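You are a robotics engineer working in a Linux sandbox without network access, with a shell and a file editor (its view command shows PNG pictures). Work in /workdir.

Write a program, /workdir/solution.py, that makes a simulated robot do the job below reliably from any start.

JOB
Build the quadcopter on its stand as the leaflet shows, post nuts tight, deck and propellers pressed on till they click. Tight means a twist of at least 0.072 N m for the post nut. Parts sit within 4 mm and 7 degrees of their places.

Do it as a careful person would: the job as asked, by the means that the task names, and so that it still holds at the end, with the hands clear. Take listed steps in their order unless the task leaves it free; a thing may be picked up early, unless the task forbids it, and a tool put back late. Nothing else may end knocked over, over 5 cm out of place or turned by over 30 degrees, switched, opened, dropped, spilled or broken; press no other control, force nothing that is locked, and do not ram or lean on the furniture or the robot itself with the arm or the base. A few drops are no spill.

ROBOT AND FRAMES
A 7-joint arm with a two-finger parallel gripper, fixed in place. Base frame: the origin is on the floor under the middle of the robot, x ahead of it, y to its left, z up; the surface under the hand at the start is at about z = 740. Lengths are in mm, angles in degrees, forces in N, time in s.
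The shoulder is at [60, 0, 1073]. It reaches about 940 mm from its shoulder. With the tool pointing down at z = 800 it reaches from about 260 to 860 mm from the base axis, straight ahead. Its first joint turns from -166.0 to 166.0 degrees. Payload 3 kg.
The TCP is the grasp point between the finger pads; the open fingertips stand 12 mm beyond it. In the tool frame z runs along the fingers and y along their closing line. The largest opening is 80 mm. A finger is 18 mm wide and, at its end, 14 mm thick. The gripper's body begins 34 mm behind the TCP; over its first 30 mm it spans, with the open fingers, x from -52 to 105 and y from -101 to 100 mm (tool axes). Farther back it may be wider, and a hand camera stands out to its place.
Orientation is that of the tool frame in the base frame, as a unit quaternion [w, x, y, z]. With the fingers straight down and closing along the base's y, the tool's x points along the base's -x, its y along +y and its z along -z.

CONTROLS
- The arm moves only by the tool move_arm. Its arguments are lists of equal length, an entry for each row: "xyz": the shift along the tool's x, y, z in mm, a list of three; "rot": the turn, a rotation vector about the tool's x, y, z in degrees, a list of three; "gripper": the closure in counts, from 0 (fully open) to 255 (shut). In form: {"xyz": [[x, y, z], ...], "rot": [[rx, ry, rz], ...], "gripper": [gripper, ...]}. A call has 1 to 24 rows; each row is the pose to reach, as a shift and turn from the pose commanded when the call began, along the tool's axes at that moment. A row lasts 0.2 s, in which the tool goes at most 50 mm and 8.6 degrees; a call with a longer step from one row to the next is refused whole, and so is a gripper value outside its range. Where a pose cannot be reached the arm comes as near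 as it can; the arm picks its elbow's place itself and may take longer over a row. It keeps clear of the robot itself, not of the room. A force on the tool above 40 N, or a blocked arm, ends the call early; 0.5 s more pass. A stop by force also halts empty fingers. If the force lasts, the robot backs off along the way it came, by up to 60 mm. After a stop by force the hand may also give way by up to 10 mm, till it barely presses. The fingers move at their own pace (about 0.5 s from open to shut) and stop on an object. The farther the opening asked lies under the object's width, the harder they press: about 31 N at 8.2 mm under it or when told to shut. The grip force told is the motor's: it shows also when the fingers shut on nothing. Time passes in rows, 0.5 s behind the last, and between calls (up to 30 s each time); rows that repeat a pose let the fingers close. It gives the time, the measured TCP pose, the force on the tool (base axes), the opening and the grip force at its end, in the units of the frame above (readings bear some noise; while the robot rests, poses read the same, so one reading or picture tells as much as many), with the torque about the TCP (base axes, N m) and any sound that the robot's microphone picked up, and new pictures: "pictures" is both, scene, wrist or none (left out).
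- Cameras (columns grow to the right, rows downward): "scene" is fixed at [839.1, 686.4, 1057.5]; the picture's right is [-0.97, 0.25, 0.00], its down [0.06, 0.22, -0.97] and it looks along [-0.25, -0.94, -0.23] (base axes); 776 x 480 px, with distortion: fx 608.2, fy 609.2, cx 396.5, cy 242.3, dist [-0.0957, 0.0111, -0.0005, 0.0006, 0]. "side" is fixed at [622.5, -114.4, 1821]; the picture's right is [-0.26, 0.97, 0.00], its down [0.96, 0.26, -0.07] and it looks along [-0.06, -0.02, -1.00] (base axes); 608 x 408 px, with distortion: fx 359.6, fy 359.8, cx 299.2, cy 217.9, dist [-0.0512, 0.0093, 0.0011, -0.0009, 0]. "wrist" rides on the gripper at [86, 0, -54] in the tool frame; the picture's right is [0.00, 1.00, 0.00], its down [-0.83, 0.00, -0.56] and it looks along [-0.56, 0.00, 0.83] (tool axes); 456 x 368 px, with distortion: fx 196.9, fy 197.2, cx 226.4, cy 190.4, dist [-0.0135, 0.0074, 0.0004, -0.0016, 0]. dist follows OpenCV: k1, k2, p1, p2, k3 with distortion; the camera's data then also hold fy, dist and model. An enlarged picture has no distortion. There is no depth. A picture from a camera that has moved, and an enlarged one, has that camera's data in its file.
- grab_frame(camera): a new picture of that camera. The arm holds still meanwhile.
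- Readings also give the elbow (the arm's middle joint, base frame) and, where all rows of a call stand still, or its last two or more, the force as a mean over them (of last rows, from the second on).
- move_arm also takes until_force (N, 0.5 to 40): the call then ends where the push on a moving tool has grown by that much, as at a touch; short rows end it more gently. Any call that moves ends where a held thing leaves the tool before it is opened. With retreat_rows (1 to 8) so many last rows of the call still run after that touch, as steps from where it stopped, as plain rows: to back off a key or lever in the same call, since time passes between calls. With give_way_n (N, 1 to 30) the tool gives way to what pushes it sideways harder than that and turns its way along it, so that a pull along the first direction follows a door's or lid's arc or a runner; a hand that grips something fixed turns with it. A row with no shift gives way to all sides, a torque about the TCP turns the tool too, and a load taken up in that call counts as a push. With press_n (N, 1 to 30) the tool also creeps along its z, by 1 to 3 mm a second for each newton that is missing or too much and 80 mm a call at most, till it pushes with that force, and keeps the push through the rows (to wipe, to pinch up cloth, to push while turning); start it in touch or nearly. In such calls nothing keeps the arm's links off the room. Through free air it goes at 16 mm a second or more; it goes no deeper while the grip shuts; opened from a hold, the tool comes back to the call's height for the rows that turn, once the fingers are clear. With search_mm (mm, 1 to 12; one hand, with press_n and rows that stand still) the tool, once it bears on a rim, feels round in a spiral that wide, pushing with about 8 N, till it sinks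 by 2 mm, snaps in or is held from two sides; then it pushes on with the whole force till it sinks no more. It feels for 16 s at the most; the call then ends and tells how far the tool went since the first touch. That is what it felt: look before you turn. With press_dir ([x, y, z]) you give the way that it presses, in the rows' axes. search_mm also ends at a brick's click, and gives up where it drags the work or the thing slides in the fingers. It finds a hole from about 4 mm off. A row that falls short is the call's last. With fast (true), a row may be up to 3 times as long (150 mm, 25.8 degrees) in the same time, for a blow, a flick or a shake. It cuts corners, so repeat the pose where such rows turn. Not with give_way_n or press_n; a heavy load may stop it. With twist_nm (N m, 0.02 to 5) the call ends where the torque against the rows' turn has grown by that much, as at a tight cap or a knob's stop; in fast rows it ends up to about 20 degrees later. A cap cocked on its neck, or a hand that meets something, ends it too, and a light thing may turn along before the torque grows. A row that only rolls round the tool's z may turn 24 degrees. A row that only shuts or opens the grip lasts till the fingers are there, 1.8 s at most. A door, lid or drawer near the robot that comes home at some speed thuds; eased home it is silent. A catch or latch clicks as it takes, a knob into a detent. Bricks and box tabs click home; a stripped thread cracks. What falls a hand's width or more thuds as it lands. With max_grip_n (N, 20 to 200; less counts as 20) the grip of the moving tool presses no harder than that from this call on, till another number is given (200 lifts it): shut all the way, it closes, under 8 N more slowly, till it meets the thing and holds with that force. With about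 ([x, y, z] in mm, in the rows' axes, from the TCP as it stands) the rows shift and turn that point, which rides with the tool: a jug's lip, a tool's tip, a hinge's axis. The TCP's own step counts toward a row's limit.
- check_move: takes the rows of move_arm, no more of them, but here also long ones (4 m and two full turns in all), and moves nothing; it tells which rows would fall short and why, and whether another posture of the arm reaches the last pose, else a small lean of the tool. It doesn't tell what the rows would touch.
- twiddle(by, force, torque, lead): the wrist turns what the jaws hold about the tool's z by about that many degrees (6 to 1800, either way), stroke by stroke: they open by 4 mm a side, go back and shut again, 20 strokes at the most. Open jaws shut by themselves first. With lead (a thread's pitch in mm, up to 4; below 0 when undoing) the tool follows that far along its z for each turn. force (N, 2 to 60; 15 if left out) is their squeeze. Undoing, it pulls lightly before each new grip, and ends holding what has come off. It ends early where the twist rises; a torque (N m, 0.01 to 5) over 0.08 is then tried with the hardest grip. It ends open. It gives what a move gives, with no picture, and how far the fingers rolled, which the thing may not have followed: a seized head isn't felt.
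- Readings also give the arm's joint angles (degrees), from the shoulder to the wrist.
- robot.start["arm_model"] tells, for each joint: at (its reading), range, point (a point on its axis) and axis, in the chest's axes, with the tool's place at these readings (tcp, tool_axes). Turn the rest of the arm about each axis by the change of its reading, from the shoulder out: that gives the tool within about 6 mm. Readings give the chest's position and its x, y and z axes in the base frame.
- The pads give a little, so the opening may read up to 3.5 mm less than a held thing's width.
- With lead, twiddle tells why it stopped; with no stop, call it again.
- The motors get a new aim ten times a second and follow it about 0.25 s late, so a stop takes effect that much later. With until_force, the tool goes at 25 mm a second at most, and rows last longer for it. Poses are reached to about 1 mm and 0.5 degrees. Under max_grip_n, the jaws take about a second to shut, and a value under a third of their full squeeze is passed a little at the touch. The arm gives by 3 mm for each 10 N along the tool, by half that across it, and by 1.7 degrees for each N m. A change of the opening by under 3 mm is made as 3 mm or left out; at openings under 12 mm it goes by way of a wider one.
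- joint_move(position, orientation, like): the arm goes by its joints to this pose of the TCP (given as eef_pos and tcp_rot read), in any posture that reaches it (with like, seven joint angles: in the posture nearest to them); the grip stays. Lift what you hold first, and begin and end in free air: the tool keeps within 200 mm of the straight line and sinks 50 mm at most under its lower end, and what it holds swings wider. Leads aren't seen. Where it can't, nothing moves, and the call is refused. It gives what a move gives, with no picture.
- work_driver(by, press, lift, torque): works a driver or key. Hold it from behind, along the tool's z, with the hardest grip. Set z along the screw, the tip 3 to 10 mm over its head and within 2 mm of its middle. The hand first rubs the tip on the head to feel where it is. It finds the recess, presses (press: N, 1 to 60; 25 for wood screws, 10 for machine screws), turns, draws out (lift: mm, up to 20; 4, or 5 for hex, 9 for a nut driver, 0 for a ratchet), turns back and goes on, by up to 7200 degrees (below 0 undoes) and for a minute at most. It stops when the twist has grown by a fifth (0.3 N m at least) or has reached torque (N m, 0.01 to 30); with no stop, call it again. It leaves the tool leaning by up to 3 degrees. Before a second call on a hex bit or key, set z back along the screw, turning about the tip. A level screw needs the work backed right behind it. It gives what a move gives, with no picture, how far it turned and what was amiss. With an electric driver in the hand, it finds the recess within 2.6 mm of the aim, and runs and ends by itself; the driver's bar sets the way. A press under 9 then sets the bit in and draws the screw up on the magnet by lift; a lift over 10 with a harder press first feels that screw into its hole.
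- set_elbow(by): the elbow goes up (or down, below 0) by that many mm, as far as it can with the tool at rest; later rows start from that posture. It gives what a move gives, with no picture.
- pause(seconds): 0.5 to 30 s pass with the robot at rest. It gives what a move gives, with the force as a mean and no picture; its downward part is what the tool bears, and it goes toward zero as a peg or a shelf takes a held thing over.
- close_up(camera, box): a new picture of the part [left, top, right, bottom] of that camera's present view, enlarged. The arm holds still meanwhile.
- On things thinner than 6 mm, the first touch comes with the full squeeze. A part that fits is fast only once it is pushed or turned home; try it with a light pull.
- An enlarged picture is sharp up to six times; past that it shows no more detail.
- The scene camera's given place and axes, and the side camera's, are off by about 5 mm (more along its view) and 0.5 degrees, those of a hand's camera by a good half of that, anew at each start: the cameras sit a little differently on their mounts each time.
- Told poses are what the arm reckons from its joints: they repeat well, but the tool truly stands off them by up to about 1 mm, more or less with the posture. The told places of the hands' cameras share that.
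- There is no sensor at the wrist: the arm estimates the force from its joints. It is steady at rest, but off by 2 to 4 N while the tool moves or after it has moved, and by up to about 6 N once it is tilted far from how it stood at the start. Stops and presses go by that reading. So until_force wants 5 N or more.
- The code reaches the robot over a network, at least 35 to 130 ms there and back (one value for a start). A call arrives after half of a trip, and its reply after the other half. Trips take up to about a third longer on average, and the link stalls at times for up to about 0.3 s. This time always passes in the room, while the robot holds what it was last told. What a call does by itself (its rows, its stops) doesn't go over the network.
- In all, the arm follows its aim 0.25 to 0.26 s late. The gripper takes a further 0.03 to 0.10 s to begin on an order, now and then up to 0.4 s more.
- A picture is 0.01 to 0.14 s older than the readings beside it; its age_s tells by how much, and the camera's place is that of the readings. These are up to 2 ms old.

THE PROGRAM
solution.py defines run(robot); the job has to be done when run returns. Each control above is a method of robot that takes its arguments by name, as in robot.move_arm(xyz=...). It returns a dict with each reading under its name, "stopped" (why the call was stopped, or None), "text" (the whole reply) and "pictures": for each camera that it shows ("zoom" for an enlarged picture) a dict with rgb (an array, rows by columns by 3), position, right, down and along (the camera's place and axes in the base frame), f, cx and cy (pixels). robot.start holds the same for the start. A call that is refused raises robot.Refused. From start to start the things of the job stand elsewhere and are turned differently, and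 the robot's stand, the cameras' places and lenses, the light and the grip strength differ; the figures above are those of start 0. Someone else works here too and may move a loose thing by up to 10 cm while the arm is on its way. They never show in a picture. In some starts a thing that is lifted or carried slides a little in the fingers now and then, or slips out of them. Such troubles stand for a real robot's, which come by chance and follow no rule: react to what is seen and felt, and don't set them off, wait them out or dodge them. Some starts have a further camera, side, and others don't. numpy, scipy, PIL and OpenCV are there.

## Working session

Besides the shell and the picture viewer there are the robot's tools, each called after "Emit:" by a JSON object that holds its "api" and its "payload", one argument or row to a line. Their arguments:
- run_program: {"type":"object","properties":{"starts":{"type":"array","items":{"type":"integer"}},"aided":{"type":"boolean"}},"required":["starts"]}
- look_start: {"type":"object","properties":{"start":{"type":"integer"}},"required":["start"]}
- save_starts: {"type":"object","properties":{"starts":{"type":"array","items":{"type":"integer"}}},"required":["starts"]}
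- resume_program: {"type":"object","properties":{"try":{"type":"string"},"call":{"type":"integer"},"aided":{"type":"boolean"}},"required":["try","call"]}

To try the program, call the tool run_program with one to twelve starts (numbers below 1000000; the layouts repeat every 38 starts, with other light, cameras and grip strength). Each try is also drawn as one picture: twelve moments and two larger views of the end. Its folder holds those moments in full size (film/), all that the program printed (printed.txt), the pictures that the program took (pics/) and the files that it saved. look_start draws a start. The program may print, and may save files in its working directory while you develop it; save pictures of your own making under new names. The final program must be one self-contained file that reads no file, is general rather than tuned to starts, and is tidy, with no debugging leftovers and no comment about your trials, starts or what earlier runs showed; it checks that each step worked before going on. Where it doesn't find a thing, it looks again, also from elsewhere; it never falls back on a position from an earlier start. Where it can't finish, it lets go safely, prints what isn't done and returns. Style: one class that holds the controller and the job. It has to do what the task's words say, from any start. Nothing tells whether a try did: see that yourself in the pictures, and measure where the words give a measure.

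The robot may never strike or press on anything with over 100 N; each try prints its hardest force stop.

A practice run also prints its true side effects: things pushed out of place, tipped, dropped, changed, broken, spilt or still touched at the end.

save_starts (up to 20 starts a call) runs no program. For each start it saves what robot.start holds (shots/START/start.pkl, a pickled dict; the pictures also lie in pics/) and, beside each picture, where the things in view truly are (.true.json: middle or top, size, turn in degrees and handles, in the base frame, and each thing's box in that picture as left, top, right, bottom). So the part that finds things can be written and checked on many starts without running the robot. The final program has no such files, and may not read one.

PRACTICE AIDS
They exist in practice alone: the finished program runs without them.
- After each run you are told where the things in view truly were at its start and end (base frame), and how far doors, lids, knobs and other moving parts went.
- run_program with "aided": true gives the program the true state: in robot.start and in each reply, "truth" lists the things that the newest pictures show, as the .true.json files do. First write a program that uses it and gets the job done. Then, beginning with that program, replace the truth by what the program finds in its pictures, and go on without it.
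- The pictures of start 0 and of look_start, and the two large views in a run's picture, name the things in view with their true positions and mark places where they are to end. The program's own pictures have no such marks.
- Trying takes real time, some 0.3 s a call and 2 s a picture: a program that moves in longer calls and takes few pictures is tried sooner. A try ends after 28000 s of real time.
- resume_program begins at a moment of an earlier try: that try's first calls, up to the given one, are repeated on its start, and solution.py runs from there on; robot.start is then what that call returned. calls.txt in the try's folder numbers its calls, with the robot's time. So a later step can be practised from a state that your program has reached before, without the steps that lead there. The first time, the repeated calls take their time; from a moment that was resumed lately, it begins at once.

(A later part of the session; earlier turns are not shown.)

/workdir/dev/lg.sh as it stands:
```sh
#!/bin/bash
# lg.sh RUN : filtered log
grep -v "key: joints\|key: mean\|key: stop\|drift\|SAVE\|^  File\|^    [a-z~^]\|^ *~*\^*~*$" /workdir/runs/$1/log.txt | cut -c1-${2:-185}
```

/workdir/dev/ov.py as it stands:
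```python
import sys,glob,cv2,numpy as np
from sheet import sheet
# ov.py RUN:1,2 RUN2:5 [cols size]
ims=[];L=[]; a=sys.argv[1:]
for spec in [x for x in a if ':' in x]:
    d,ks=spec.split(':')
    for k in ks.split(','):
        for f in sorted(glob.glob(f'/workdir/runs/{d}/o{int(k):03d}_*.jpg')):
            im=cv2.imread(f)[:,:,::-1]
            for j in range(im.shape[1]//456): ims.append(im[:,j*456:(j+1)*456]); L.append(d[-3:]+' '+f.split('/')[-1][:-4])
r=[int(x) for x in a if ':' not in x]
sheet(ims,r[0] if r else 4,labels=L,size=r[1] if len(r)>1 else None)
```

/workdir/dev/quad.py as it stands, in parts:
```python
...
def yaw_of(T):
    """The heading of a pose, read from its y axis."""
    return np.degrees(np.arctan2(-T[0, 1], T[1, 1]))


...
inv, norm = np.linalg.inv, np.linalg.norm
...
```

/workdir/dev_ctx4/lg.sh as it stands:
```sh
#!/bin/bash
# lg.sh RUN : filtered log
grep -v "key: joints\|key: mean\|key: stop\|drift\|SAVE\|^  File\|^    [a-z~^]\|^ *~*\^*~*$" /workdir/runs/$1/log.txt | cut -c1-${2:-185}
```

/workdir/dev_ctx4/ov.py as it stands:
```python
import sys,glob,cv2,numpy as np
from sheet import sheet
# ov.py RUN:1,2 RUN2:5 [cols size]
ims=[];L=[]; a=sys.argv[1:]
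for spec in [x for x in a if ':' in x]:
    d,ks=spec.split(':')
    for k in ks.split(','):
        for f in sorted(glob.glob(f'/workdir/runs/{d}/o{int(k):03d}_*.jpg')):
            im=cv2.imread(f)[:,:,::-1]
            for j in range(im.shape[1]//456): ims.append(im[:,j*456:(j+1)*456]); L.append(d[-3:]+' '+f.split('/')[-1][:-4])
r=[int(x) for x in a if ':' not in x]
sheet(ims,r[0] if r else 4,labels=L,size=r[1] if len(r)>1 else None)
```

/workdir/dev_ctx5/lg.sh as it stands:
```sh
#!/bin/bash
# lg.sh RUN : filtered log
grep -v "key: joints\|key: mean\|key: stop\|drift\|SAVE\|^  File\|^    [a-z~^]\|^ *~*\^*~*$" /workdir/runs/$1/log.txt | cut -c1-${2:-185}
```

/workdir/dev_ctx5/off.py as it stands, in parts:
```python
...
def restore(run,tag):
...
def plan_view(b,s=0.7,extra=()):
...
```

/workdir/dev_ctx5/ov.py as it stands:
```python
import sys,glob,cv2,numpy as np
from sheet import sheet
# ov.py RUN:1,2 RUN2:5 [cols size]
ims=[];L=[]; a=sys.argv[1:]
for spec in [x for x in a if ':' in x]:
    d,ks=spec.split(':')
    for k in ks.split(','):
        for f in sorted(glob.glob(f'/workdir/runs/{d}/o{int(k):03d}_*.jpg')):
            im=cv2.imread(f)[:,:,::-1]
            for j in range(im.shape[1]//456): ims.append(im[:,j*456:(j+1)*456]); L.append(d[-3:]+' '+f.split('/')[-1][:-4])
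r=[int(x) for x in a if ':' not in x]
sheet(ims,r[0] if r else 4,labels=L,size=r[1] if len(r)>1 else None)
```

Emit:
{"api": "run_program", "payload": {
  "starts": [48,52,13,17,18,19,20,21,22,23,24,25]
}}

```text
start 48: the program ran to its end; ended at 5 s after 8 calls; force stops 0; side effects: none; picture: runs/018_start48/film.png
truly, at the start (base frame, mm): frame plate middle [176.0, 768.0, 749.0], turned 34.0 degrees; red motor arm middle [-109.0, 756.0, 755.0], turned 44.0 degrees; red motor arm middle [-27.0, 556.0, 755.0], turned -49.0 degrees; black motor arm middle [-20.0, 696.0, 755.0], turned 112.0 degrees; black motor arm middle [108.0, 673.0, 755.0], turned 44.0 degrees; power board middle [355.0, 432.0, 752.0], turned -39.0 degrees; autopilot board middle [418.0, 372.0, 753.0], turned 29.0 degrees; flight camera middle [316.0, 481.0, 751.0], turned -120.0 degrees; small battery middle [415.0, 563.0, 753.0], turned -130.0 degrees; post nut middle [317.0, 573.0, 747.0], turned 172.0 degrees; post nut middle [281.0, 647.0, 747.0], turned -154.0 degrees; post nut middle [135.0, 629.0, 747.0], turned -109.0 degrees; post nut middle [373.0, 501.0, 747.0], turned 11.0 degrees; battery deck middle [622.0, 504.0, 748.0], turned 141.0 degrees; orange propeller middle [309.0, 352.0, 747.0], turned -23.0 degrees; white propeller middle [302.0, 229.0, 747.0], turned 127.0 degrees
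truly, at the end (base frame, mm): frame plate middle [176.0, 768.0, 749.0], turned 34.0 degrees; red motor arm middle [-109.0, 756.0, 755.0], turned 44.0 degrees; red motor arm middle [-27.0, 556.0, 755.0], turned -49.0 degrees; black motor arm middle [-20.0, 696.0, 755.0], turned 112.0 degrees; black motor arm middle [108.0, 673.0, 755.0], turned 44.0 degrees; power board middle [355.0, 432.0, 752.0], turned -39.0 degrees; autopilot board middle [418.0, 372.0, 753.0], turned 29.0 degrees; flight camera middle [316.0, 481.0, 751.0], turned -120.0 degrees; small battery middle [415.0, 563.0, 753.0], turned -130.0 degrees; post nut middle [317.0, 573.0, 747.0], turned 172.0 degrees; post nut middle [281.0, 647.0, 747.0], turned -154.0 degrees; post nut middle [135.0, 629.0, 747.0], turned -109.0 degrees; post nut middle [373.0, 501.0, 747.0], turned 11.0 degrees; battery deck middle [622.0, 504.0, 748.0], turned 141.0 degrees; orange propeller middle [309.0, 352.0, 747.0], turned -23.0 degrees; white propeller middle [302.0, 229.0, 747.0], turned 127.0 degrees
setback: an order was refused: it found no way there; nothing moved
setback: an order was refused: it found no way there; nothing moved
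setback: an order was refused: it found no way there; nothing moved
Giving up: the bench could not be mapped
Not fitted: 1 x plate, 2 x red arm, 2 x black arm, 1 x power board, 4 x nut, 1 x camera, 1 x autopilot, 1 x deck, 1 x battery, 2 x white propeller, 2 x orange propeller

start 52: the program ran to its end; ended at 2104 s after 1195 calls; force stops 1, the hardest at 40 N; side effects: none; picture: runs/018_start52/film.png
truly, at the start (base frame, mm): frame plate middle [881.0, -100.0, 749.0], turned 173.0 degrees; red motor arm middle [638.0, 42.0, 755.0], turned -118.0 degrees; red motor arm middle [519.0, 69.0, 755.0], turned 9.0 degrees; black motor arm middle [712.0, 106.0, 755.0], turned 140.0 degrees; black motor arm middle [669.0, -134.0, 755.0], turned -18.0 degrees; power board middle [395.0, -327.0, 752.0], turned -131.0 degrees; autopilot board middle [338.0, -387.0, 753.0], turned -45.0 degrees; flight camera middle [348.0, -253.0, 751.0], turned -48.0 degrees; small battery middle [413.0, -514.0, 753.0], turned -56.0 degrees; post nut middle [214.0, -163.0, 747.0], turned 7.0 degrees; post nut middle [176.0, -256.0, 747.0], turned 29.0 degrees; post nut middle [620.0, -288.0, 747.0], turned 162.0 degrees; post nut middle [518.0, -391.0, 747.0], turned -113.0 degrees; battery deck middle [276.0, -483.0, 748.0], turned -136.0 degrees; orange propeller middle [313.0, -147.0, 747.0], turned -88.0 degrees; white propeller middle [135.0, -361.0, 747.0], turned 132.0 degrees
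truly, at the end (base frame, mm): frame plate middle [490.0, -158.0, 770.0], turned -135.0 degrees; red motor arm middle [423.0, -158.0, 779.0], turned 180.0 degrees; red motor arm middle [491.0, -90.0, 779.0], turned 90.0 degrees; black motor arm middle [490.0, -226.0, 779.0], turned -90.0 degrees; black motor arm middle [558.0, -158.0, 779.0], turned 0.0 degrees; power board middle [491.0, -158.0, 771.0], turned -135.0 degrees; autopilot board middle [491.0, -158.0, 790.0], turned -135.0 degrees; flight camera middle [453.0, -121.0, 774.0], turned -136.0 degrees; small battery middle [490.0, -158.0, 812.0], turned -135.0 degrees; post nut middle [490.0, -186.0, 785.0], turned 174.0 degrees; post nut middle [462.0, -158.0, 785.0], turned -138.0 degrees; post nut middle [490.0, -130.0, 785.0], turned -176.0 degrees; post nut middle [519.0, -158.0, 785.0], turned -173.0 degrees; battery deck middle [490.0, -158.0, 803.0], turned 45.0 degrees; orange propeller middle [491.0, -45.0, 794.0], turned -90.0 degrees; white propeller middle [378.0, -157.0, 794.0], turned 0.0 degrees
setback: the red arm slipped out of the fingers
The quadcopter is built.

start 13: the program ran to its end; ended at 2225 s after 1306 calls; force stops 1, the hardest at 40 N; side effects: none; picture: runs/018_start13/film.png
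truly, at the start (base frame, mm): frame plate middle [185.0, 717.0, 757.0], turned 163.0 degrees; red motor arm middle [278.0, 775.0, 755.0], turned -47.0 degrees; red motor arm middle [-11.0, 609.0, 755.0], turned -9.0 degrees; black motor arm middle [102.0, 519.0, 755.0], turned -30.0 degrees; black motor arm middle [225.0, 597.0, 755.0], turned -123.0 degrees; power board middle [459.0, 397.0, 752.0], turned -40.0 degrees; autopilot board middle [537.0, 340.0, 753.0], turned 34.0 degrees; flight camera middle [480.0, 531.0, 751.0], turned -137.0 degrees; small battery middle [434.0, 569.0, 753.0], turned -28.0 degrees; post nut middle [178.0, 397.0, 747.0], turned -92.0 degrees; post nut middle [563.0, 524.0, 747.0], turned -161.0 degrees; post nut middle [412.0, 336.0, 747.0], turned -152.0 degrees; post nut middle [347.0, 603.0, 747.0], turned 45.0 degrees; battery deck middle [666.0, 471.0, 748.0], turned -78.0 degrees; orange propeller middle [425.0, 202.0, 747.0], turned -26.0 degrees; white propeller middle [453.0, 83.0, 747.0], turned 128.0 degrees
truly, at the end (base frame, mm): frame plate middle [299.0, 490.0, 770.0], turned -45.0 degrees; red motor arm middle [231.0, 490.0, 779.0], turned -179.0 degrees; red motor arm middle [299.0, 423.0, 779.0], turned -90.0 degrees; black motor arm middle [367.0, 491.0, 779.0], turned 0.0 degrees; black motor arm middle [299.0, 558.0, 779.0], turned 91.0 degrees; power board middle [299.0, 491.0, 771.0], turned -45.0 degrees; autopilot board middle [299.0, 490.0, 790.0], turned -45.0 degrees; flight camera middle [262.0, 453.0, 774.0], turned -45.0 degrees; small battery middle [299.0, 490.0, 812.0], turned -45.0 degrees; post nut middle [328.0, 490.0, 785.0], turned -124.0 degrees; post nut middle [271.0, 490.0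, 785.0], turned -128.0 degrees; post nut middle [299.0, 462.0, 785.0], turned -126.0 degrees; post nut middle [299.0, 519.0, 785.0], turned 103.0 degrees; battery deck middle [299.0, 490.0, 803.0], turned -45.0 degrees; orange propeller middle [413.0, 491.0, 794.0], turned 0.0 degrees; white propeller middle [299.0, 377.0, 794.0], turned 90.0 degrees
setback: the lying nut has moved
The quadcopter is built.

start 17: the program ran to its end; ended at 2144 s after 1203 calls; force stops 1, the hardest at 40 N; side effects: none; picture: runs/018_start17/film.png
truly, at the start (base frame, mm): frame plate middle [652.0, 528.0, 758.0], turned 15.0 degrees; red motor arm middle [518.0, 411.0, 755.0], turned 169.0 degrees; red motor arm middle [332.0, 473.0, 755.0], turned 87.0 degrees; black motor arm middle [438.0, 583.0, 755.0], turned -75.0 degrees; black motor arm middle [598.0, 643.0, 755.0], turned 6.0 degrees; power board middle [563.0, 100.0, 752.0], turned -90.0 degrees; autopilot board middle [563.0, 15.0, 753.0], turned 0.0 degrees; flight camera middle [367.0, 213.0, 751.0], turned -109.0 degrees; small battery middle [739.0, 19.0, 753.0], turned -135.0 degrees; post nut middle [337.0, 104.0, 747.0], turned 38.0 degrees; post nut middle [358.0, 328.0, 747.0], turned 131.0 degrees; post nut middle [770.0, -71.0, 747.0], turned -102.0 degrees; post nut middle [429.0, 116.0, 747.0], turned -129.0 degrees; battery deck middle [457.0, -75.0, 748.0], turned -41.0 degrees; orange propeller middle [409.0, 35.0, 747.0], turned -15.0 degrees; white propeller middle [421.0, 161.0, 747.0], turned 6.0 degrees
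truly, at the end (base frame, mm): frame plate middle [508.0, 285.0, 770.0], turned -90.0 degrees; red motor arm middle [461.0, 334.0, 779.0], turned 135.0 degrees; red motor arm middle [461.0, 238.0, 779.0], turned -136.0 degrees; black motor arm middle [556.0, 333.0, 779.0], turned 45.0 degrees; black motor arm middle [557.0, 237.0, 779.0], turned -45.0 degrees; power board middle [509.0, 286.0, 771.0], turned 0.0 degrees; autopilot board middle [509.0, 286.0, 790.0], turned -90.0 degrees; flight camera middle [456.0, 285.0, 774.0], turned -90.0 degrees; small battery middle [508.0, 286.0, 812.0], turned -90.0 degrees; post nut middle [528.0, 305.0, 785.0], turned 117.0 degrees; post nut middle [528.0, 265.0, 785.0], turned 92.0 degrees; post nut middle [488.0, 305.0, 785.0], turned -49.0 degrees; post nut middle [488.0, 265.0, 785.0], turned 65.0 degrees; battery deck middle [508.0, 285.0, 803.0], turned -90.0 degrees; orange propeller middle [428.0, 365.0, 794.0], turned 136.0 degrees; white propeller middle [588.0, 365.0, 794.0], turned 45.0 degrees
The quadcopter is built.

start 18: the program ran to its end; ended at 2058 s after 1210 calls; force stops 0; side effects: none; picture: runs/018_start18/film.png
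truly, at the start (base frame, mm): frame plate middle [259.0, 623.0, 754.0], turned 110.0 degrees; red motor arm middle [54.0, 646.0, 755.0], turned 135.0 degrees; red motor arm middle [-82.0, 629.0, 755.0], turned 37.0 degrees; black motor arm middle [62.0, 510.0, 755.0], turned 137.0 degrees; black motor arm middle [114.0, 734.0, 755.0], turned 141.0 degrees; power board middle [444.0, 359.0, 752.0], turned -47.0 degrees; autopilot board middle [496.0, 311.0, 753.0], turned 44.0 degrees; flight camera middle [422.0, 495.0, 751.0], turned -65.0 degrees; small battery middle [587.0, 388.0, 753.0], turned -7.0 degrees; post nut middle [146.0, 326.0, 747.0], turned -114.0 degrees; post nut middle [126.0, 380.0, 747.0], turned -27.0 degrees; post nut middle [369.0, 562.0, 747.0], turned -83.0 degrees; post nut middle [379.0, 394.0, 747.0], turned -92.0 degrees; battery deck middle [556.0, 252.0, 748.0], turned -64.0 degrees; orange propeller middle [408.0, 159.0, 747.0], turned 143.0 degrees; white propeller middle [296.0, 267.0, 747.0], turned -168.0 degrees
truly, at the end (base frame, mm): frame plate middle [264.0, 455.0, 770.0], turned -45.0 degrees; red motor arm middle [264.0, 388.0, 779.0], turned -90.0 degrees; red motor arm middle [197.0, 455.0, 779.0], turned -180.0 degrees; black motor arm middle [332.0, 455.0, 779.0], turned 0.0 degrees; black motor arm middle [264.0, 523.0, 779.0], turned 90.0 degrees; power board middle [264.0, 456.0, 771.0], turned -135.0 degrees; autopilot board middle [263.0, 455.0, 790.0], turned -45.0 degrees; flight camera middle [227.0, 418.0, 774.0], turned -45.0 degrees; small battery middle [263.0, 455.0, 812.0], turned -46.0 degrees; post nut middle [264.0, 484.0, 785.0], turned -4.0 degrees; post nut middle [292.0, 455.0, 785.0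], turned 5.0 degrees; post nut middle [236.0, 455.0, 785.0], turned -170.0 degrees; post nut middle [264.0, 427.0, 785.0], turned -126.0 degrees; battery deck middle [264.0, 455.0, 803.0], turned -45.0 degrees; orange propeller middle [151.0, 455.0, 794.0], turned -179.0 degrees; white propeller middle [263.0, 568.0, 794.0], turned 90.0 degrees
setback: the lying nut has moved
setback: an order was refused: it found no way there; nothing moved
The quadcopter is built.

start 19: the program ran to its end; ended at 2193 s after 1266 calls; force stops 0; side effects: none; picture: runs/018_start19/film.png
truly, at the start (base frame, mm): frame plate middle [506.0, 523.0, 749.0], turned 133.0 degrees; red motor arm middle [271.0, 211.0, 755.0], turned 140.0 degrees; red motor arm middle [426.0, 256.0, 755.0], turned -140.0 degrees; black motor arm middle [317.0, 330.0, 755.0], turned 130.0 degrees; black motor arm middle [386.0, 514.0, 755.0], turned -124.0 degrees; power board middle [716.0, 80.0, 752.0], turned -45.0 degrees; autopilot board middle [776.0, 20.0, 753.0], turned 45.0 degrees; flight camera middle [687.0, 25.0, 751.0], turned 84.0 degrees; small battery middle [585.0, 323.0, 753.0], turned -85.0 degrees; post nut middle [700.0, -107.0, 747.0], turned 128.0 degrees; post nut middle [615.0, -52.0, 747.0], turned 3.0 degrees; post nut middle [844.0, -88.0, 747.0], turned 12.0 degrees; post nut middle [525.0, -71.0, 747.0], turned -148.0 degrees; battery deck middle [785.0, 142.0, 748.0], turned -111.0 degrees; orange propeller middle [602.0, 35.0, 747.0], turned -153.0 degrees; white propeller middle [663.0, -158.0, 747.0], turned -20.0 degrees
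truly, at the end (base frame, mm): frame plate middle [547.0, 172.0, 770.0], turned -45.0 degrees; red motor arm middle [547.0, 104.0, 779.0], turned -90.0 degrees; red motor arm middle [479.0, 172.0, 779.0], turned -180.0 degrees; black motor arm middle [615.0, 172.0, 779.0], turned 0.0 degrees; black motor arm middle [547.0, 240.0, 779.0], turned 90.0 degrees; power board middle [548.0, 173.0, 771.0], turned -135.0 degrees; autopilot board middle [548.0, 172.0, 790.0], turned -45.0 degrees; flight camera middle [511.0, 135.0, 774.0], turned -45.0 degrees; small battery middle [547.0, 172.0, 812.0], turned 136.0 degrees; post nut middle [576.0, 172.0, 785.0], turned -137.0 degrees; post nut middle [547.0, 200.0, 785.0], turned -170.0 degrees; post nut middle [519.0, 172.0, 785.0], turned -83.0 degrees; post nut middle [547.0, 144.0, 785.0], turned -172.0 degrees; battery deck middle [547.0, 172.0, 803.0], turned -44.0 degrees; orange propeller middle [661.0, 172.0, 794.0], turned 180.0 degrees; white propeller middle [547.0, 59.0, 794.0], turned -90.0 degrees
The quadcopter is built.

start 20: the program ran to its end; ended at 2751 s after 1678 calls; force stops 8, the hardest at 44 N; side effects: none; picture: runs/018_start20/film.png
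truly, at the start (base frame, mm): frame plate middle [665.0, 11.0, 749.0], turned -130.0 degrees; red motor arm middle [648.0, 183.0, 755.0], turned -53.0 degrees; red motor arm middle [408.0, -33.0, 755.0], turned 55.0 degrees; black motor arm middle [574.0, 126.0, 755.0], turned 93.0 degrees; black motor arm middle [674.0, -118.0, 755.0], turned 127.0 degrees; power board middle [395.0, -326.0, 752.0], turned -129.0 degrees; autopilot board middle [350.0, -390.0, 753.0], turned -47.0 degrees; flight camera middle [457.0, -446.0, 751.0], turned -88.0 degrees; small battery middle [480.0, -539.0, 753.0], turned 79.0 degrees; post nut middle [582.0, -298.0, 747.0], turned -147.0 degrees; post nut middle [343.0, -244.0, 747.0], turned -37.0 degrees; post nut middle [429.0, -268.0, 747.0], turned 18.0 degrees; post nut middle [294.0, -199.0, 747.0], turned -93.0 degrees; battery deck middle [334.0, -492.0, 748.0], turned -150.0 degrees; orange propeller middle [344.0, -170.0, 747.0], turned -48.0 degrees; white propeller middle [206.0, -234.0, 747.0], turned 45.0 degrees
truly, at the end (base frame, mm): frame plate middle [490.0, -157.0, 770.0], turned -135.0 degrees; red motor arm middle [422.0, -157.0, 779.0], turned 180.0 degrees; red motor arm middle [490.0, -90.0, 779.0], turned 91.0 degrees; black motor arm middle [490.0, -226.0, 779.0], turned -90.0 degrees; black motor arm middle [558.0, -157.0, 779.0], turned 0.0 degrees; power board middle [491.0, -157.0, 771.0], turned -134.0 degrees; autopilot board middle [490.0, -157.0, 790.0], turned -135.0 degrees; flight camera middle [453.0, -120.0, 774.0], turned -134.0 degrees; small battery middle [490.0, -157.0, 812.0], turned 45.0 degrees; post nut middle [518.0, -157.0, 785.0], turned -138.0 degrees; post nut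 middle [462.0, -157.0, 785.0], turned 41.0 degrees; post nut middle [490.0, -129.0, 785.0], turned -26.0 degrees; post nut middle [490.0, -186.0, 785.0], turned -47.0 degrees; battery deck middle [490.0, -157.0, 803.0], turned -135.0 degrees; orange propeller middle [344.0, -170.0, 747.0], turned -48.0 degrees; white propeller middle [377.0, -157.0, 794.0], turned 0.0 degrees
setback: the fingers met something beside the lying nut
setback: the lying nut has moved
setback: the fingers met something beside the lying nut
setback: a move was stopped: stopped in row 3: the force on the tool passed its
setback: a move was stopped: stopped in row 3: the force on the tool passed its
setback: a move was stopped: stopped in row 3: the force on the tool passed its
setback: the orange propeller could not be taken
setback: a move was stopped: stopped in row 3: the force on the tool passed its
setback: a move was stopped: stopped in row 3: the force on the tool passed its
setback: a move was stopped: stopped in row 3: the force on the tool passed its
setback: a move was stopped: stopped in row 3: the force on the tool passed its
Giving up: the orange propeller could not be fitted
Not fitted: 1 x orange propeller

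start 21: the program ran to its end; ended at 2057 s after 1218 calls; force stops 2, the hardest at 40 N; side effects: none; picture: runs/018_start21/film.png
truly, at the start (base frame, mm): frame plate middle [579.0, 506.0, 759.0], turned -3.0 degrees; red motor arm middle [335.0, 355.0, 755.0], turned -175.0 degrees; red motor arm middle [427.0, 504.0, 755.0], turned 162.0 degrees; black motor arm middle [601.0, 359.0, 755.0], turned -7.0 degrees; black motor arm middle [530.0, 602.0, 755.0], turned 4.0 degrees; power board middle [522.0, 51.0, 752.0], turned -89.0 degrees; autopilot board middle [506.0, -34.0, 753.0], turned 0.0 degrees; flight camera middle [585.0, -90.0, 751.0], turned 170.0 degrees; small battery middle [643.0, 126.0, 753.0], turned -165.0 degrees; post nut middle [307.0, 157.0, 747.0], turned -19.0 degrees; post nut middle [335.0, 51.0, 747.0], turned -167.0 degrees; post nut middle [573.0, 157.0, 748.0], turned 1.0 degrees; post nut middle [361.0, 128.0, 749.0], turned -63.0 degrees; battery deck middle [615.0, 18.0, 748.0], turned 172.0 degrees; orange propeller middle [360.0, -79.0, 747.0], turned -84.0 degrees; white propeller middle [281.0, -3.0, 747.0], turned -93.0 degrees
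truly, at the end (base frame, mm): frame plate middle [458.0, 236.0, 770.0], turned -90.0 degrees; red motor arm middle [410.0, 284.0, 779.0], turned 135.0 degrees; red motor arm middle [410.0, 188.0, 779.0], turned -135.0 degrees; black motor arm middle [506.0, 187.0, 779.0], turned -45.0 degrees; black motor arm middle [506.0, 284.0, 779.0], turned 45.0 degrees; power board middle [459.0, 236.0, 771.0], turned 180.0 degrees; autopilot board middle [459.0, 236.0, 790.0], turned -90.0 degrees; flight camera middle [406.0, 236.0, 774.0], turned -90.0 degrees; small battery middle [459.0, 235.0, 812.0], turned -90.0 degrees; post nut middle [438.0, 216.0, 785.0], turned -109.0 degrees; post nut middle [478.0, 255.0, 785.0], turned 55.0 degrees; post nut middle [478.0, 215.0, 785.0], turned -94.0 degrees; post nut middle [438.0, 256.0, 785.0], turned 143.0 degrees; battery deck middle [458.0, 236.0, 803.0], turned 90.0 degrees; orange propeller middle [378.0, 316.0, 794.0], turned 136.0 degrees; white propeller middle [538.0, 316.0, 794.0], turned -135.0 degrees
setback: the lying nut has moved
setback: the fingers met something beside the lying nut
The quadcopter is built.

start 22: the program ran to its end; ended at 1909 s after 1157 calls; force stops 1, the hardest at 40 N; side effects: none; picture: runs/018_start22/film.png
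truly, at the start (base frame, mm): frame plate middle [625.0, 521.0, 749.0], turned -178.0 degrees; red motor arm middle [526.0, 544.0, 755.0], turned 64.0 degrees; red motor arm middle [340.0, 361.0, 755.0], turned 53.0 degrees; black motor arm middle [306.0, 559.0, 755.0], turned 33.0 degrees; black motor arm middle [494.0, 412.0, 755.0], turned 8.0 degrees; power board middle [521.0, 43.0, 752.0], turned -87.0 degrees; autopilot board middle [513.0, -35.0, 753.0], turned 0.0 degrees; flight camera middle [585.0, 213.0, 751.0], turned 127.0 degrees; small battery middle [679.0, -12.0, 753.0], turned -61.0 degrees; post nut middle [582.0, -62.0, 747.0], turned -14.0 degrees; post nut middle [400.0, -64.0, 747.0], turned 178.0 degrees; post nut middle [558.0, 116.0, 747.0], turned -95.0 degrees; post nut middle [489.0, -125.0, 747.0], turned -87.0 degrees; battery deck middle [632.0, 70.0, 748.0], turned -20.0 degrees; orange propeller middle [334.0, 111.0, 747.0], turned 95.0 degrees; white propeller middle [329.0, -47.0, 747.0], turned -97.0 degrees
truly, at the end (base frame, mm): frame plate middle [459.0, 235.0, 770.0], turned -90.0 degrees; red motor arm middle [411.0, 283.0, 779.0], turned 135.0 degrees; red motor arm middle [411.0, 188.0, 779.0], turned -135.0 degrees; black motor arm middle [507.0, 187.0, 779.0], turned -45.0 degrees; black motor arm middle [507.0, 283.0, 779.0], turned 46.0 degrees; power board middle [459.0, 236.0, 771.0], turned -90.0 degrees; autopilot board middle [458.0, 235.0, 790.0], turned -90.0 degrees; flight camera middle [406.0, 236.0, 774.0], turned -91.0 degrees; small battery middle [458.0, 236.0, 812.0], turned -90.0 degrees; post nut middle [439.0, 255.0, 785.0], turned -126.0 degrees; post nut middle [439.0, 215.0, 785.0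], turned -104.0 degrees; post nut middle [479.0, 215.0, 785.0], turned -94.0 degrees; post nut middle [479.0, 255.0, 785.0], turned -127.0 degrees; battery deck middle [459.0, 235.0, 803.0], turned -90.0 degrees; orange propeller middle [379.0, 315.0, 794.0], turned 135.0 degrees; white propeller middle [378.0, 156.0, 794.0], turned -135.0 degrees
setback: the fingers met something beside the plate
The quadcopter is built.

start 23: the program ran to its end; ended at 2058 s after 1141 calls; force stops 1, the hardest at 40 N; side effects: none; picture: runs/018_start23/film.png
truly, at the start (base frame, mm): frame plate middle [634.0, -171.0, 749.0], turned 22.0 degrees; red motor arm middle [773.0, -45.0, 755.0], turned 113.0 degrees; red motor arm middle [545.0, 107.0, 755.0], turned 71.0 degrees; black motor arm middle [546.0, -16.0, 755.0], turned -136.0 degrees; black motor arm middle [653.0, -60.0, 755.0], turned -35.0 degrees; power board middle [368.0, -361.0, 752.0], turned -118.0 degrees; autopilot board middle [313.0, -427.0, 753.0], turned -43.0 degrees; flight camera middle [292.0, -197.0, 751.0], turned -29.0 degrees; small battery middle [501.0, -364.0, 753.0], turned -1.0 degrees; post nut middle [398.0, -14.0, 747.0], turned -26.0 degrees; post nut middle [327.0, -142.0, 747.0], turned -68.0 degrees; post nut middle [482.0, -5.0, 747.0], turned 173.0 degrees; post nut middle [161.0, -251.0, 747.0], turned 61.0 degrees; battery deck middle [441.0, -576.0, 748.0], turned -133.0 degrees; orange propeller middle [225.0, -286.0, 747.0], turned -132.0 degrees; white propeller middle [109.0, -337.0, 747.0], turned 50.0 degrees
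truly, at the end (base frame, mm): frame plate middle [455.0, -193.0, 770.0], turned -135.0 degrees; red motor arm middle [455.0, -125.0, 779.0], turned 90.0 degrees; red motor arm middle [388.0, -193.0, 779.0], turned 180.0 degrees; black motor arm middle [455.0, -261.0, 779.0], turned -90.0 degrees; black motor arm middle [523.0, -193.0, 779.0], turned -1.0 degrees; power board middle [455.0, -193.0, 771.0], turned -135.0 degrees; autopilot board middle [455.0, -194.0, 790.0], turned -135.0 degrees; flight camera middle [418.0, -157.0, 774.0], turned -135.0 degrees; small battery middle [455.0, -193.0, 812.0], turned 45.0 degrees; post nut middle [483.0, -193.0, 785.0], turned 153.0 degrees; post nut middle [455.0, -222.0, 785.0], turned 151.0 degrees; post nut middle [427.0, -193.0, 785.0], turned 118.0 degrees; post nut middle [455.0, -165.0, 785.0], turned 129.0 degrees; battery deck middle [455.0, -193.0, 803.0], turned -135.0 degrees; orange propeller middle [455.0, -306.0, 794.0], turned -90.0 degrees; white propeller middle [342.0, -193.0, 794.0], turned -180.0 degrees
setback: the fingers met something beside the red arm
setback: the fingers met something beside the red arm
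setback: the fingers met something beside the red arm
setback: no clear way to a pose
setback: the orange propeller has moved
The quadcopter is built.

start 24: the program ran to its end; ended at 2083 s after 1248 calls; force stops 2, the hardest at 40 N; side effects: none; picture: runs/018_start24/film.png
truly, at the start (base frame, mm): frame plate middle [250.0, 740.0, 749.0], turned 124.0 degrees; red motor arm middle [42.0, 538.0, 755.0], turned 137.0 degrees; red motor arm middle [-97.0, 698.0, 755.0], turned -129.0 degrees; black motor arm middle [29.0, 687.0, 755.0], turned 117.0 degrees; black motor arm middle [70.0, 779.0, 755.0], turned 108.0 degrees; power board middle [426.0, 438.0, 752.0], turned -45.0 degrees; autopilot board middle [493.0, 384.0, 753.0], turned 31.0 degrees; flight camera middle [359.0, 392.0, 751.0], turned -160.0 degrees; small battery middle [551.0, 426.0, 753.0], turned -148.0 degrees; post nut middle [406.0, 566.0, 747.0], turned 124.0 degrees; post nut middle [295.0, 259.0, 747.0], turned -106.0 degrees; post nut middle [104.0, 568.0, 747.0], turned -76.0 degrees; post nut middle [312.0, 349.0, 747.0], turned 170.0 degrees; battery deck middle [580.0, 312.0, 748.0], turned -58.0 degrees; orange propeller middle [418.0, 154.0, 747.0], turned 161.0 degrees; white propeller middle [194.0, 377.0, 747.0], turned 133.0 degrees
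truly, at the end (base frame, mm): frame plate middle [264.0, 526.0, 770.0], turned -45.0 degrees; red motor arm middle [264.0, 458.0, 779.0], turned -91.0 degrees; red motor arm middle [196.0, 526.0, 779.0], turned 180.0 degrees; black motor arm middle [264.0, 593.0, 779.0], turned 90.0 degrees; black motor arm middle [332.0, 526.0, 779.0], turned 0.0 degrees; power board middle [264.0, 526.0, 771.0], turned 44.0 degrees; autopilot board middle [265.0, 526.0, 790.0], turned -45.0 degrees; flight camera middle [227.0, 489.0, 774.0], turned -45.0 degrees; small battery middle [264.0, 526.0, 812.0], turned -45.0 degrees; post nut middle [236.0, 526.0, 785.0], turned -21.0 degrees; post nut middle [264.0, 497.0, 785.0], turned 152.0 degrees; post nut middle [292.0, 526.0, 785.0], turned -135.0 degrees; post nut middle [264.0, 554.0, 785.0], turned -81.0 degrees; battery deck middle [264.0, 526.0, 803.0], turned 135.0 degrees; orange propeller middle [151.0, 526.0, 794.0], turned 0.0 degrees; white propeller middle [264.0, 638.0, 794.0], turned 90.0 degrees
setback: the plate slipped out of the fingers
setback: the plate slipped out of the fingers
setback: the fingers did not get the deck
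The quadcopter is built.

start 25: the program ran to its end; ended at 1855 s after 1100 calls; force stops 0; side effects: none; picture: runs/018_start25/film.png
truly, at the start (base frame, mm): frame plate middle [588.0, 317.0, 749.0], turned -143.0 degrees; red motor arm middle [320.0, 266.0, 755.0], turned 96.0 degrees; red motor arm middle [420.0, 438.0, 755.0], turned 86.0 degrees; black motor arm middle [335.0, 444.0, 755.0], turned -50.0 degrees; black motor arm middle [631.0, 507.0, 755.0], turned -119.0 degrees; power board middle [512.0, -5.0, 752.0], turned -77.0 degrees; autopilot board middle [504.0, -94.0, 753.0], turned 0.0 degrees; flight camera middle [606.0, 60.0, 751.0], turned 53.0 degrees; small battery middle [694.0, -135.0, 753.0], turned -115.0 degrees; post nut middle [274.0, -81.0, 747.0], turned -20.0 degrees; post nut middle [654.0, 141.0, 747.0], turned -12.0 degrees; post nut middle [605.0, 135.0, 747.0], turned 59.0 degrees; post nut middle [653.0, -63.0, 747.0], turned 114.0 degrees; battery deck middle [593.0, -146.0, 748.0], turned -84.0 degrees; orange propeller middle [433.0, 27.0, 747.0], turned -100.0 degrees; white propeller middle [348.0, -53.0, 747.0], turned -81.0 degrees
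truly, at the end (base frame, mm): frame plate middle [459.0, 185.0, 770.0], turned -90.0 degrees; red motor arm middle [411.0, 138.0, 779.0], turned -136.0 degrees; red motor arm middle [411.0, 234.0, 779.0], turned 135.0 degrees; black motor arm middle [507.0, 137.0, 779.0], turned -45.0 degrees; black motor arm middle [506.0, 233.0, 779.0], turned 46.0 degrees; power board middle [459.0, 186.0, 771.0], turned 0.0 degrees; autopilot board middle [459.0, 186.0, 790.0], turned -90.0 degrees; flight camera middle [407.0, 186.0, 774.0], turned -90.0 degrees; small battery middle [459.0, 185.0, 812.0], turned 89.0 degrees; post nut middle [439.0, 205.0, 785.0], turned -103.0 degrees; post nut middle [479.0, 165.0, 785.0], turned -170.0 degrees; post nut middle [439.0, 165.0, 785.0], turned -123.0 degrees; post nut middle [479.0, 205.0, 785.0], turned -127.0 degrees; battery deck middle [459.0, 185.0, 803.0], turned -90.0 degrees; orange propeller middle [378.0, 265.0, 794.0], turned 136.0 degrees; white propeller middle [378.0, 106.0, 794.0], turned -135.0 degrees
The quadcopter is built.
```

```bash
cd /workdir; cat runs/018_start48/calls.txt | head -12; cat runs/018_start48/log.txt | head -8; echo; dev/lg.sh 018_start20 175 | sed 's/the force on the tool passed its limit at//; s/(the readings are from after the[ a-z]*//' | awk '/INSTALL orange/{c++} c>=2' | head -48
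```

```text
1 1.9 s move_arm
2 2.6 s move_arm
3 3.4 s move_arm
4 4.2 s move_arm
5 5.0 s move_arm
[1 t2] SETBACK an order was refused: it found no way there; nothing moved
[1 t2] SAVE back1 cpu 1
[2 t3] SETBACK an order was refused: it found no way there; nothing moved
[2 t3] SAVE back2 cpu 1
[3 t3] SETBACK an order was refused: it found no way there; nothing moved
[3 t3] SAVE back3 cpu 1
[5 t5] END 0 None
[5 t5] SAVE end cpu 1

[1159 t2015] == INSTALL orange propeller
[1165 t2022] locate orange propeller [ 94.15 111.76  -0.03] yaw -3.4 tilt 0.2 moved 1.1 fits 3 shown 0.98 o169
[1165 t2022] DRAG orange propeller [ 94.15 111.76  -0.03] yaw -3.4 tilt 0.2
[1169 t2031]    STOP: stopped in row 3:  44 N F [-1.7  0.6  0. ] w 0.0 at [ 87.49 118.07  53.16] y
[1169 t2031] SETBACK a move was stopped: stopped in row 3:  44 N ); the commanded pose is now the
[1179 t2040] locate orange propeller [ 94.28 111.58  -0.67] yaw 176.7 tilt 0.2 moved 0.7 fits 3 shown 0.97 o170
[1179 t2040] DRAG orange propeller [ 94.28 111.58  -0.67] yaw 176.7 tilt 0.2
[1190 t2062]   dragged to [ 51.83 153.98  -0.82] yaw 176.7 tilt 0.2
[1200 t2071] locate orange propeller [ 94.22 111.58  -0.85] yaw -3.3 tilt 0.2 moved 60.0 fits 4 shown 0.97 o171
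[1200 t2071] DRAG orange propeller [ 94.22 111.58  -0.85] yaw -3.3 tilt 0.2
[1208 t2090]   dragged to [ 51.77 153.98  -1.  ] yaw -3.3 tilt 0.2
[1218 t2099] locate orange propeller [ 94.01 111.63  -0.85] yaw 176.9 tilt 0.2 moved 59.8 fits 4 shown 0.94 o172
[1218 t2099] DRAG orange propeller [ 94.01 111.63  -0.85] yaw 176.9 tilt 0.2
[1222 t2108]    STOP: stopped in row 3:  41 N F [ 0.2 -0.5 -0.6] w 0.0 at [ 86.36 117.36  52.06] y
[1222 t2108] SETBACK a move was stopped: stopped in row 3:  41 N ); the commanded pose is now the
[1232 t2118] locate orange propeller [ 94.14 111.54  -0.85] yaw 176.8 tilt 0.2 moved 0.2 fits 4 shown 0.97 o173
[1232 t2118] DRAG orange propeller [ 94.14 111.54  -0.85] yaw 176.8 tilt 0.2
[1243 t2139]   dragged to [ 51.68 153.94  -1.  ] yaw 176.8 tilt 0.2
[1253 t2148] locate orange propeller [ 94.26 111.56  -0.85] yaw -3.3 tilt 0.2 moved 60.1 fits 4 shown 0.97 o174
[1253 t2148] DRAG orange propeller [ 94.26 111.56  -0.85] yaw -3.3 tilt 0.2
[1264 t2169]   dragged to [ 51.8  153.96  -1.  ] yaw -3.3 tilt 0.2
[1274 t2178] locate orange propeller [ 94.22 111.47  -0.85] yaw -3.2 tilt 0.2 moved 60.0 fits 12 shown 0.98 o175
[1274 t2178] DRAG orange propeller [ 94.22 111.47  -0.85] yaw -3.2 tilt 0.2
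[1285 t2199]   dragged to [ 51.76 153.87  -1.  ] yaw -3.2 tilt 0.2
[1295 t2208] locate orange propeller [ 94.32 111.61  -0.85] yaw -3.3 tilt 0.2 moved 60.0 fits 4 shown 0.97 o176
[1295 t2208] DRAG orange propeller [ 94.32 111.61  -0.85] yaw -3.3 tilt 0.2
[1306 t2228]   dragged to [ 51.86 154.    -1.  ] yaw -3.3 tilt 0.2
[1316 t2237] locate orange propeller [ 94.24 111.44  -0.85] yaw -3.1 tilt 0.2 moved 60.1 fits 7 shown 0.93 o177
[1316 t2237] DRAG orange propeller [ 94.24 111.44  -0.85] yaw -3.1 tilt 0.2
[1320 t2246]    STOP: stopped in row 3:  40 N F [-0.7 -0.3  0.2] w 0.0 at [ 87.99 117.29  52.96] y
[1320 t2246] SETBACK a move was stopped: stopped in row 3:  40 N ); the commanded pose is now the
[1322 t2249] SURVEY ['plate', 'red arm', 'black arm', 'power board', 'nut', 'lying nut', 'camera', 'autopilot', 'deck', 'battery', 'white propeller', 'orange propeller']
[1347 t2275]   surveyed 1
[1354 t2290] locate orange propeller [ 94.15 111.35  -0.79] yaw 176.7 tilt 0.2 moved 0.4 fits 3 shown 0.94 o178
[1354 t2290] DRAG orange propeller [ 94.15 111.35  -0.79] yaw 176.7 tilt 0.2
[1365 t2310]   dragged to [ 51.7  153.74  -0.94] yaw 176.7 tilt 0.2
[1375 t2320] locate orange propeller [ 94.35 111.47  -0.85] yaw -3.2 tilt 0.2 moved 60.0 fits 6 shown 0.94 o179
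[1375 t2320] DRAG orange propeller [ 94.35 111.47  -0.85] yaw -3.2 tilt 0.2
[1386 t2340]   dragged to [ 51.89 153.87  -1.  ] yaw -3.2 tilt 0.2
[1396 t2349] locate orange propeller [ 94.38 111.45  -0.68] yaw 176.8 tilt 0.2 moved 60.0 fits 4 shown 0.95 o180
[1396 t2349] DRAG orange propeller [ 94.38 111.45  -0.68] yaw 176.8 tilt 0.2
[1407 t2370]   dragged to [ 51.92 153.85  -0.83] yaw 176.8 tilt 0.2
[1417 t2378] locate orange propeller [ 94.29 111.59  -0.85] yaw 176.8 tilt 0.2 moved 59.8 fits 4 shown 0.97 o181
[1417 t2378] DRAG orange propeller [ 94.29 111.59  -0.85] yaw 176.8 tilt 0.2
[1428 t2399]   dragged to [ 51.84 153.98  -1.  ] yaw 176.8 tilt 0.2
[1438 t2408] locate orange propeller [ 94.36 111.55  -0.85] yaw -3.2 tilt 0.2 moved 60.1 fits 4 shown 0.95 o182
[1438 t2408] DRAG orange propeller [ 94.36 111.55  -0.85] yaw -3.2 tilt 0.2
[1446 t2423]    STOP: stopped in row 17:  40 N F [-1.4 -0.7  0.9] w 0.0 at [ 58.29 146.16  17.66] y
```

```bash
cd /workdir; grep -n "== INSTALL\|DRAG\|grasp .*prop\|set down .*prop" runs/018_start20/log.txt | sed -n '1,32p' | cut -c1-110 | grep -n "prop" | head -12; dev/py dev/ov.py 018_start20:169,171 4 380; dev/py - <<'EOF'
from off import *
b=restore('018_start20','ready')
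for t in b.loose: print(t['kind'],np.round((inv(b.stand)@t['pose'])[:3,3]),round(yaw_of(inv(b.stand)@t['pose'])))
cv2.imwrite('/tmp/b.png',plan_view(b)[:,:,::-1])
EOF
```

```text
17:300:[946 t1753] == INSTALL white propeller
18:302:[952 t1764] grasp white propeller grip [-1.24  0.   15.92] yaw -0 lean 15 w 14 o 24
19:327:[1021 t1840] == INSTALL white propeller
20:329:[1028 t1848] DRAG white propeller [-89.93 400.68  -1.8 ] yaw -0.2 tilt 0.2
21:332:[1044 t1874] grasp white propeller grip [-0.  0. 14.] yaw -0 lean 0 w 14 o 24
22:349:[1092 t1936] == INSTALL orange propeller
23:351:[1098 t1944] grasp orange propeller grip [-0.  0. 14.] yaw -0 lean 0 w 14 o 24
24:375:[1159 t2015] == INSTALL orange propeller
25:377:[1165 t2022] DRAG orange propeller [ 94.15 111.76  -0.03] yaw -3.4 tilt 0.2
26:382:[1179 t2040] DRAG orange propeller [ 94.28 111.58  -0.67] yaw 176.7 tilt 0.2
27:385:[1200 t2071] DRAG orange propeller [ 94.22 111.58  -0.85] yaw -3.3 tilt 0.2
28:388:[1218 t2099] DRAG orange propeller [ 94.01 111.63  -0.85] yaw 176.9 tilt 0.2
red arm [ 139. -353.    1.] 172
red arm [144. -21.   0.] -80
white propeller [147. 254.  -1.] -91
white propeller [-90. 402.  -2.] 0
deck [-126.  347.   -2.] -15
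black arm [ 134. -253.   -0.] -42
lying nut [ 37. 164.  -1.] 8
lying nut [105. 172.  -1.] -48
lying nut [-37. 116.  -1.] 64
lying nut [-163.   40.   -1.] -101
battery [-262.  277.   -2.] 34
plate [  -4. -243.   -0.] 5
orange propeller [ 50. 309.  -2.] 55
black arm [-111. -156.   -0.] -8
power board [-52. 186.   9.] -174
autopilot [-65. 263.   8.] 88
camera [-184.  221.   -0.] 50
orange propeller [ 94. 112.  -1.] -3
```

View /tmp/a.png

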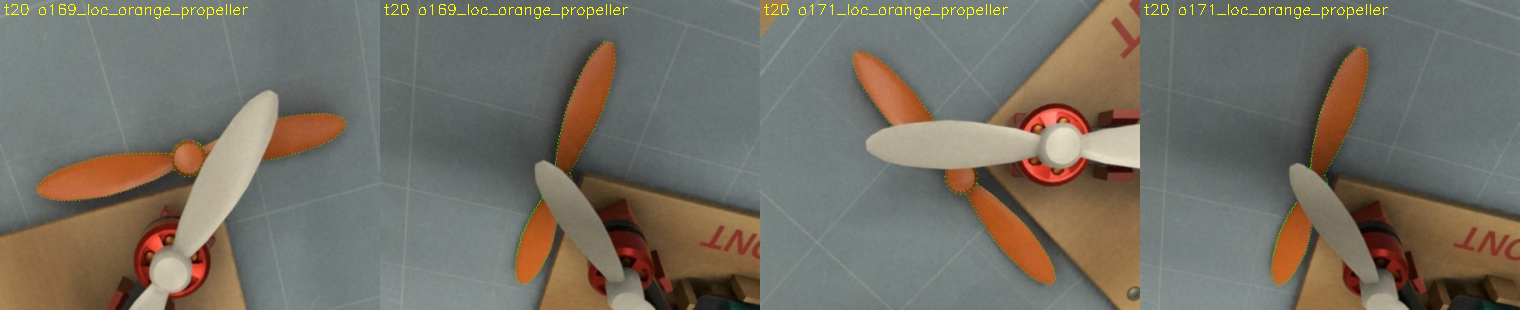

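Emit:
{"api": "save_starts", "payload": {
  "starts": [48]
}}

```text
shots/48: start.pkl, pics/000_scene.true.json, pics/000_wrist.true.json, pics/000_side.true.json
```

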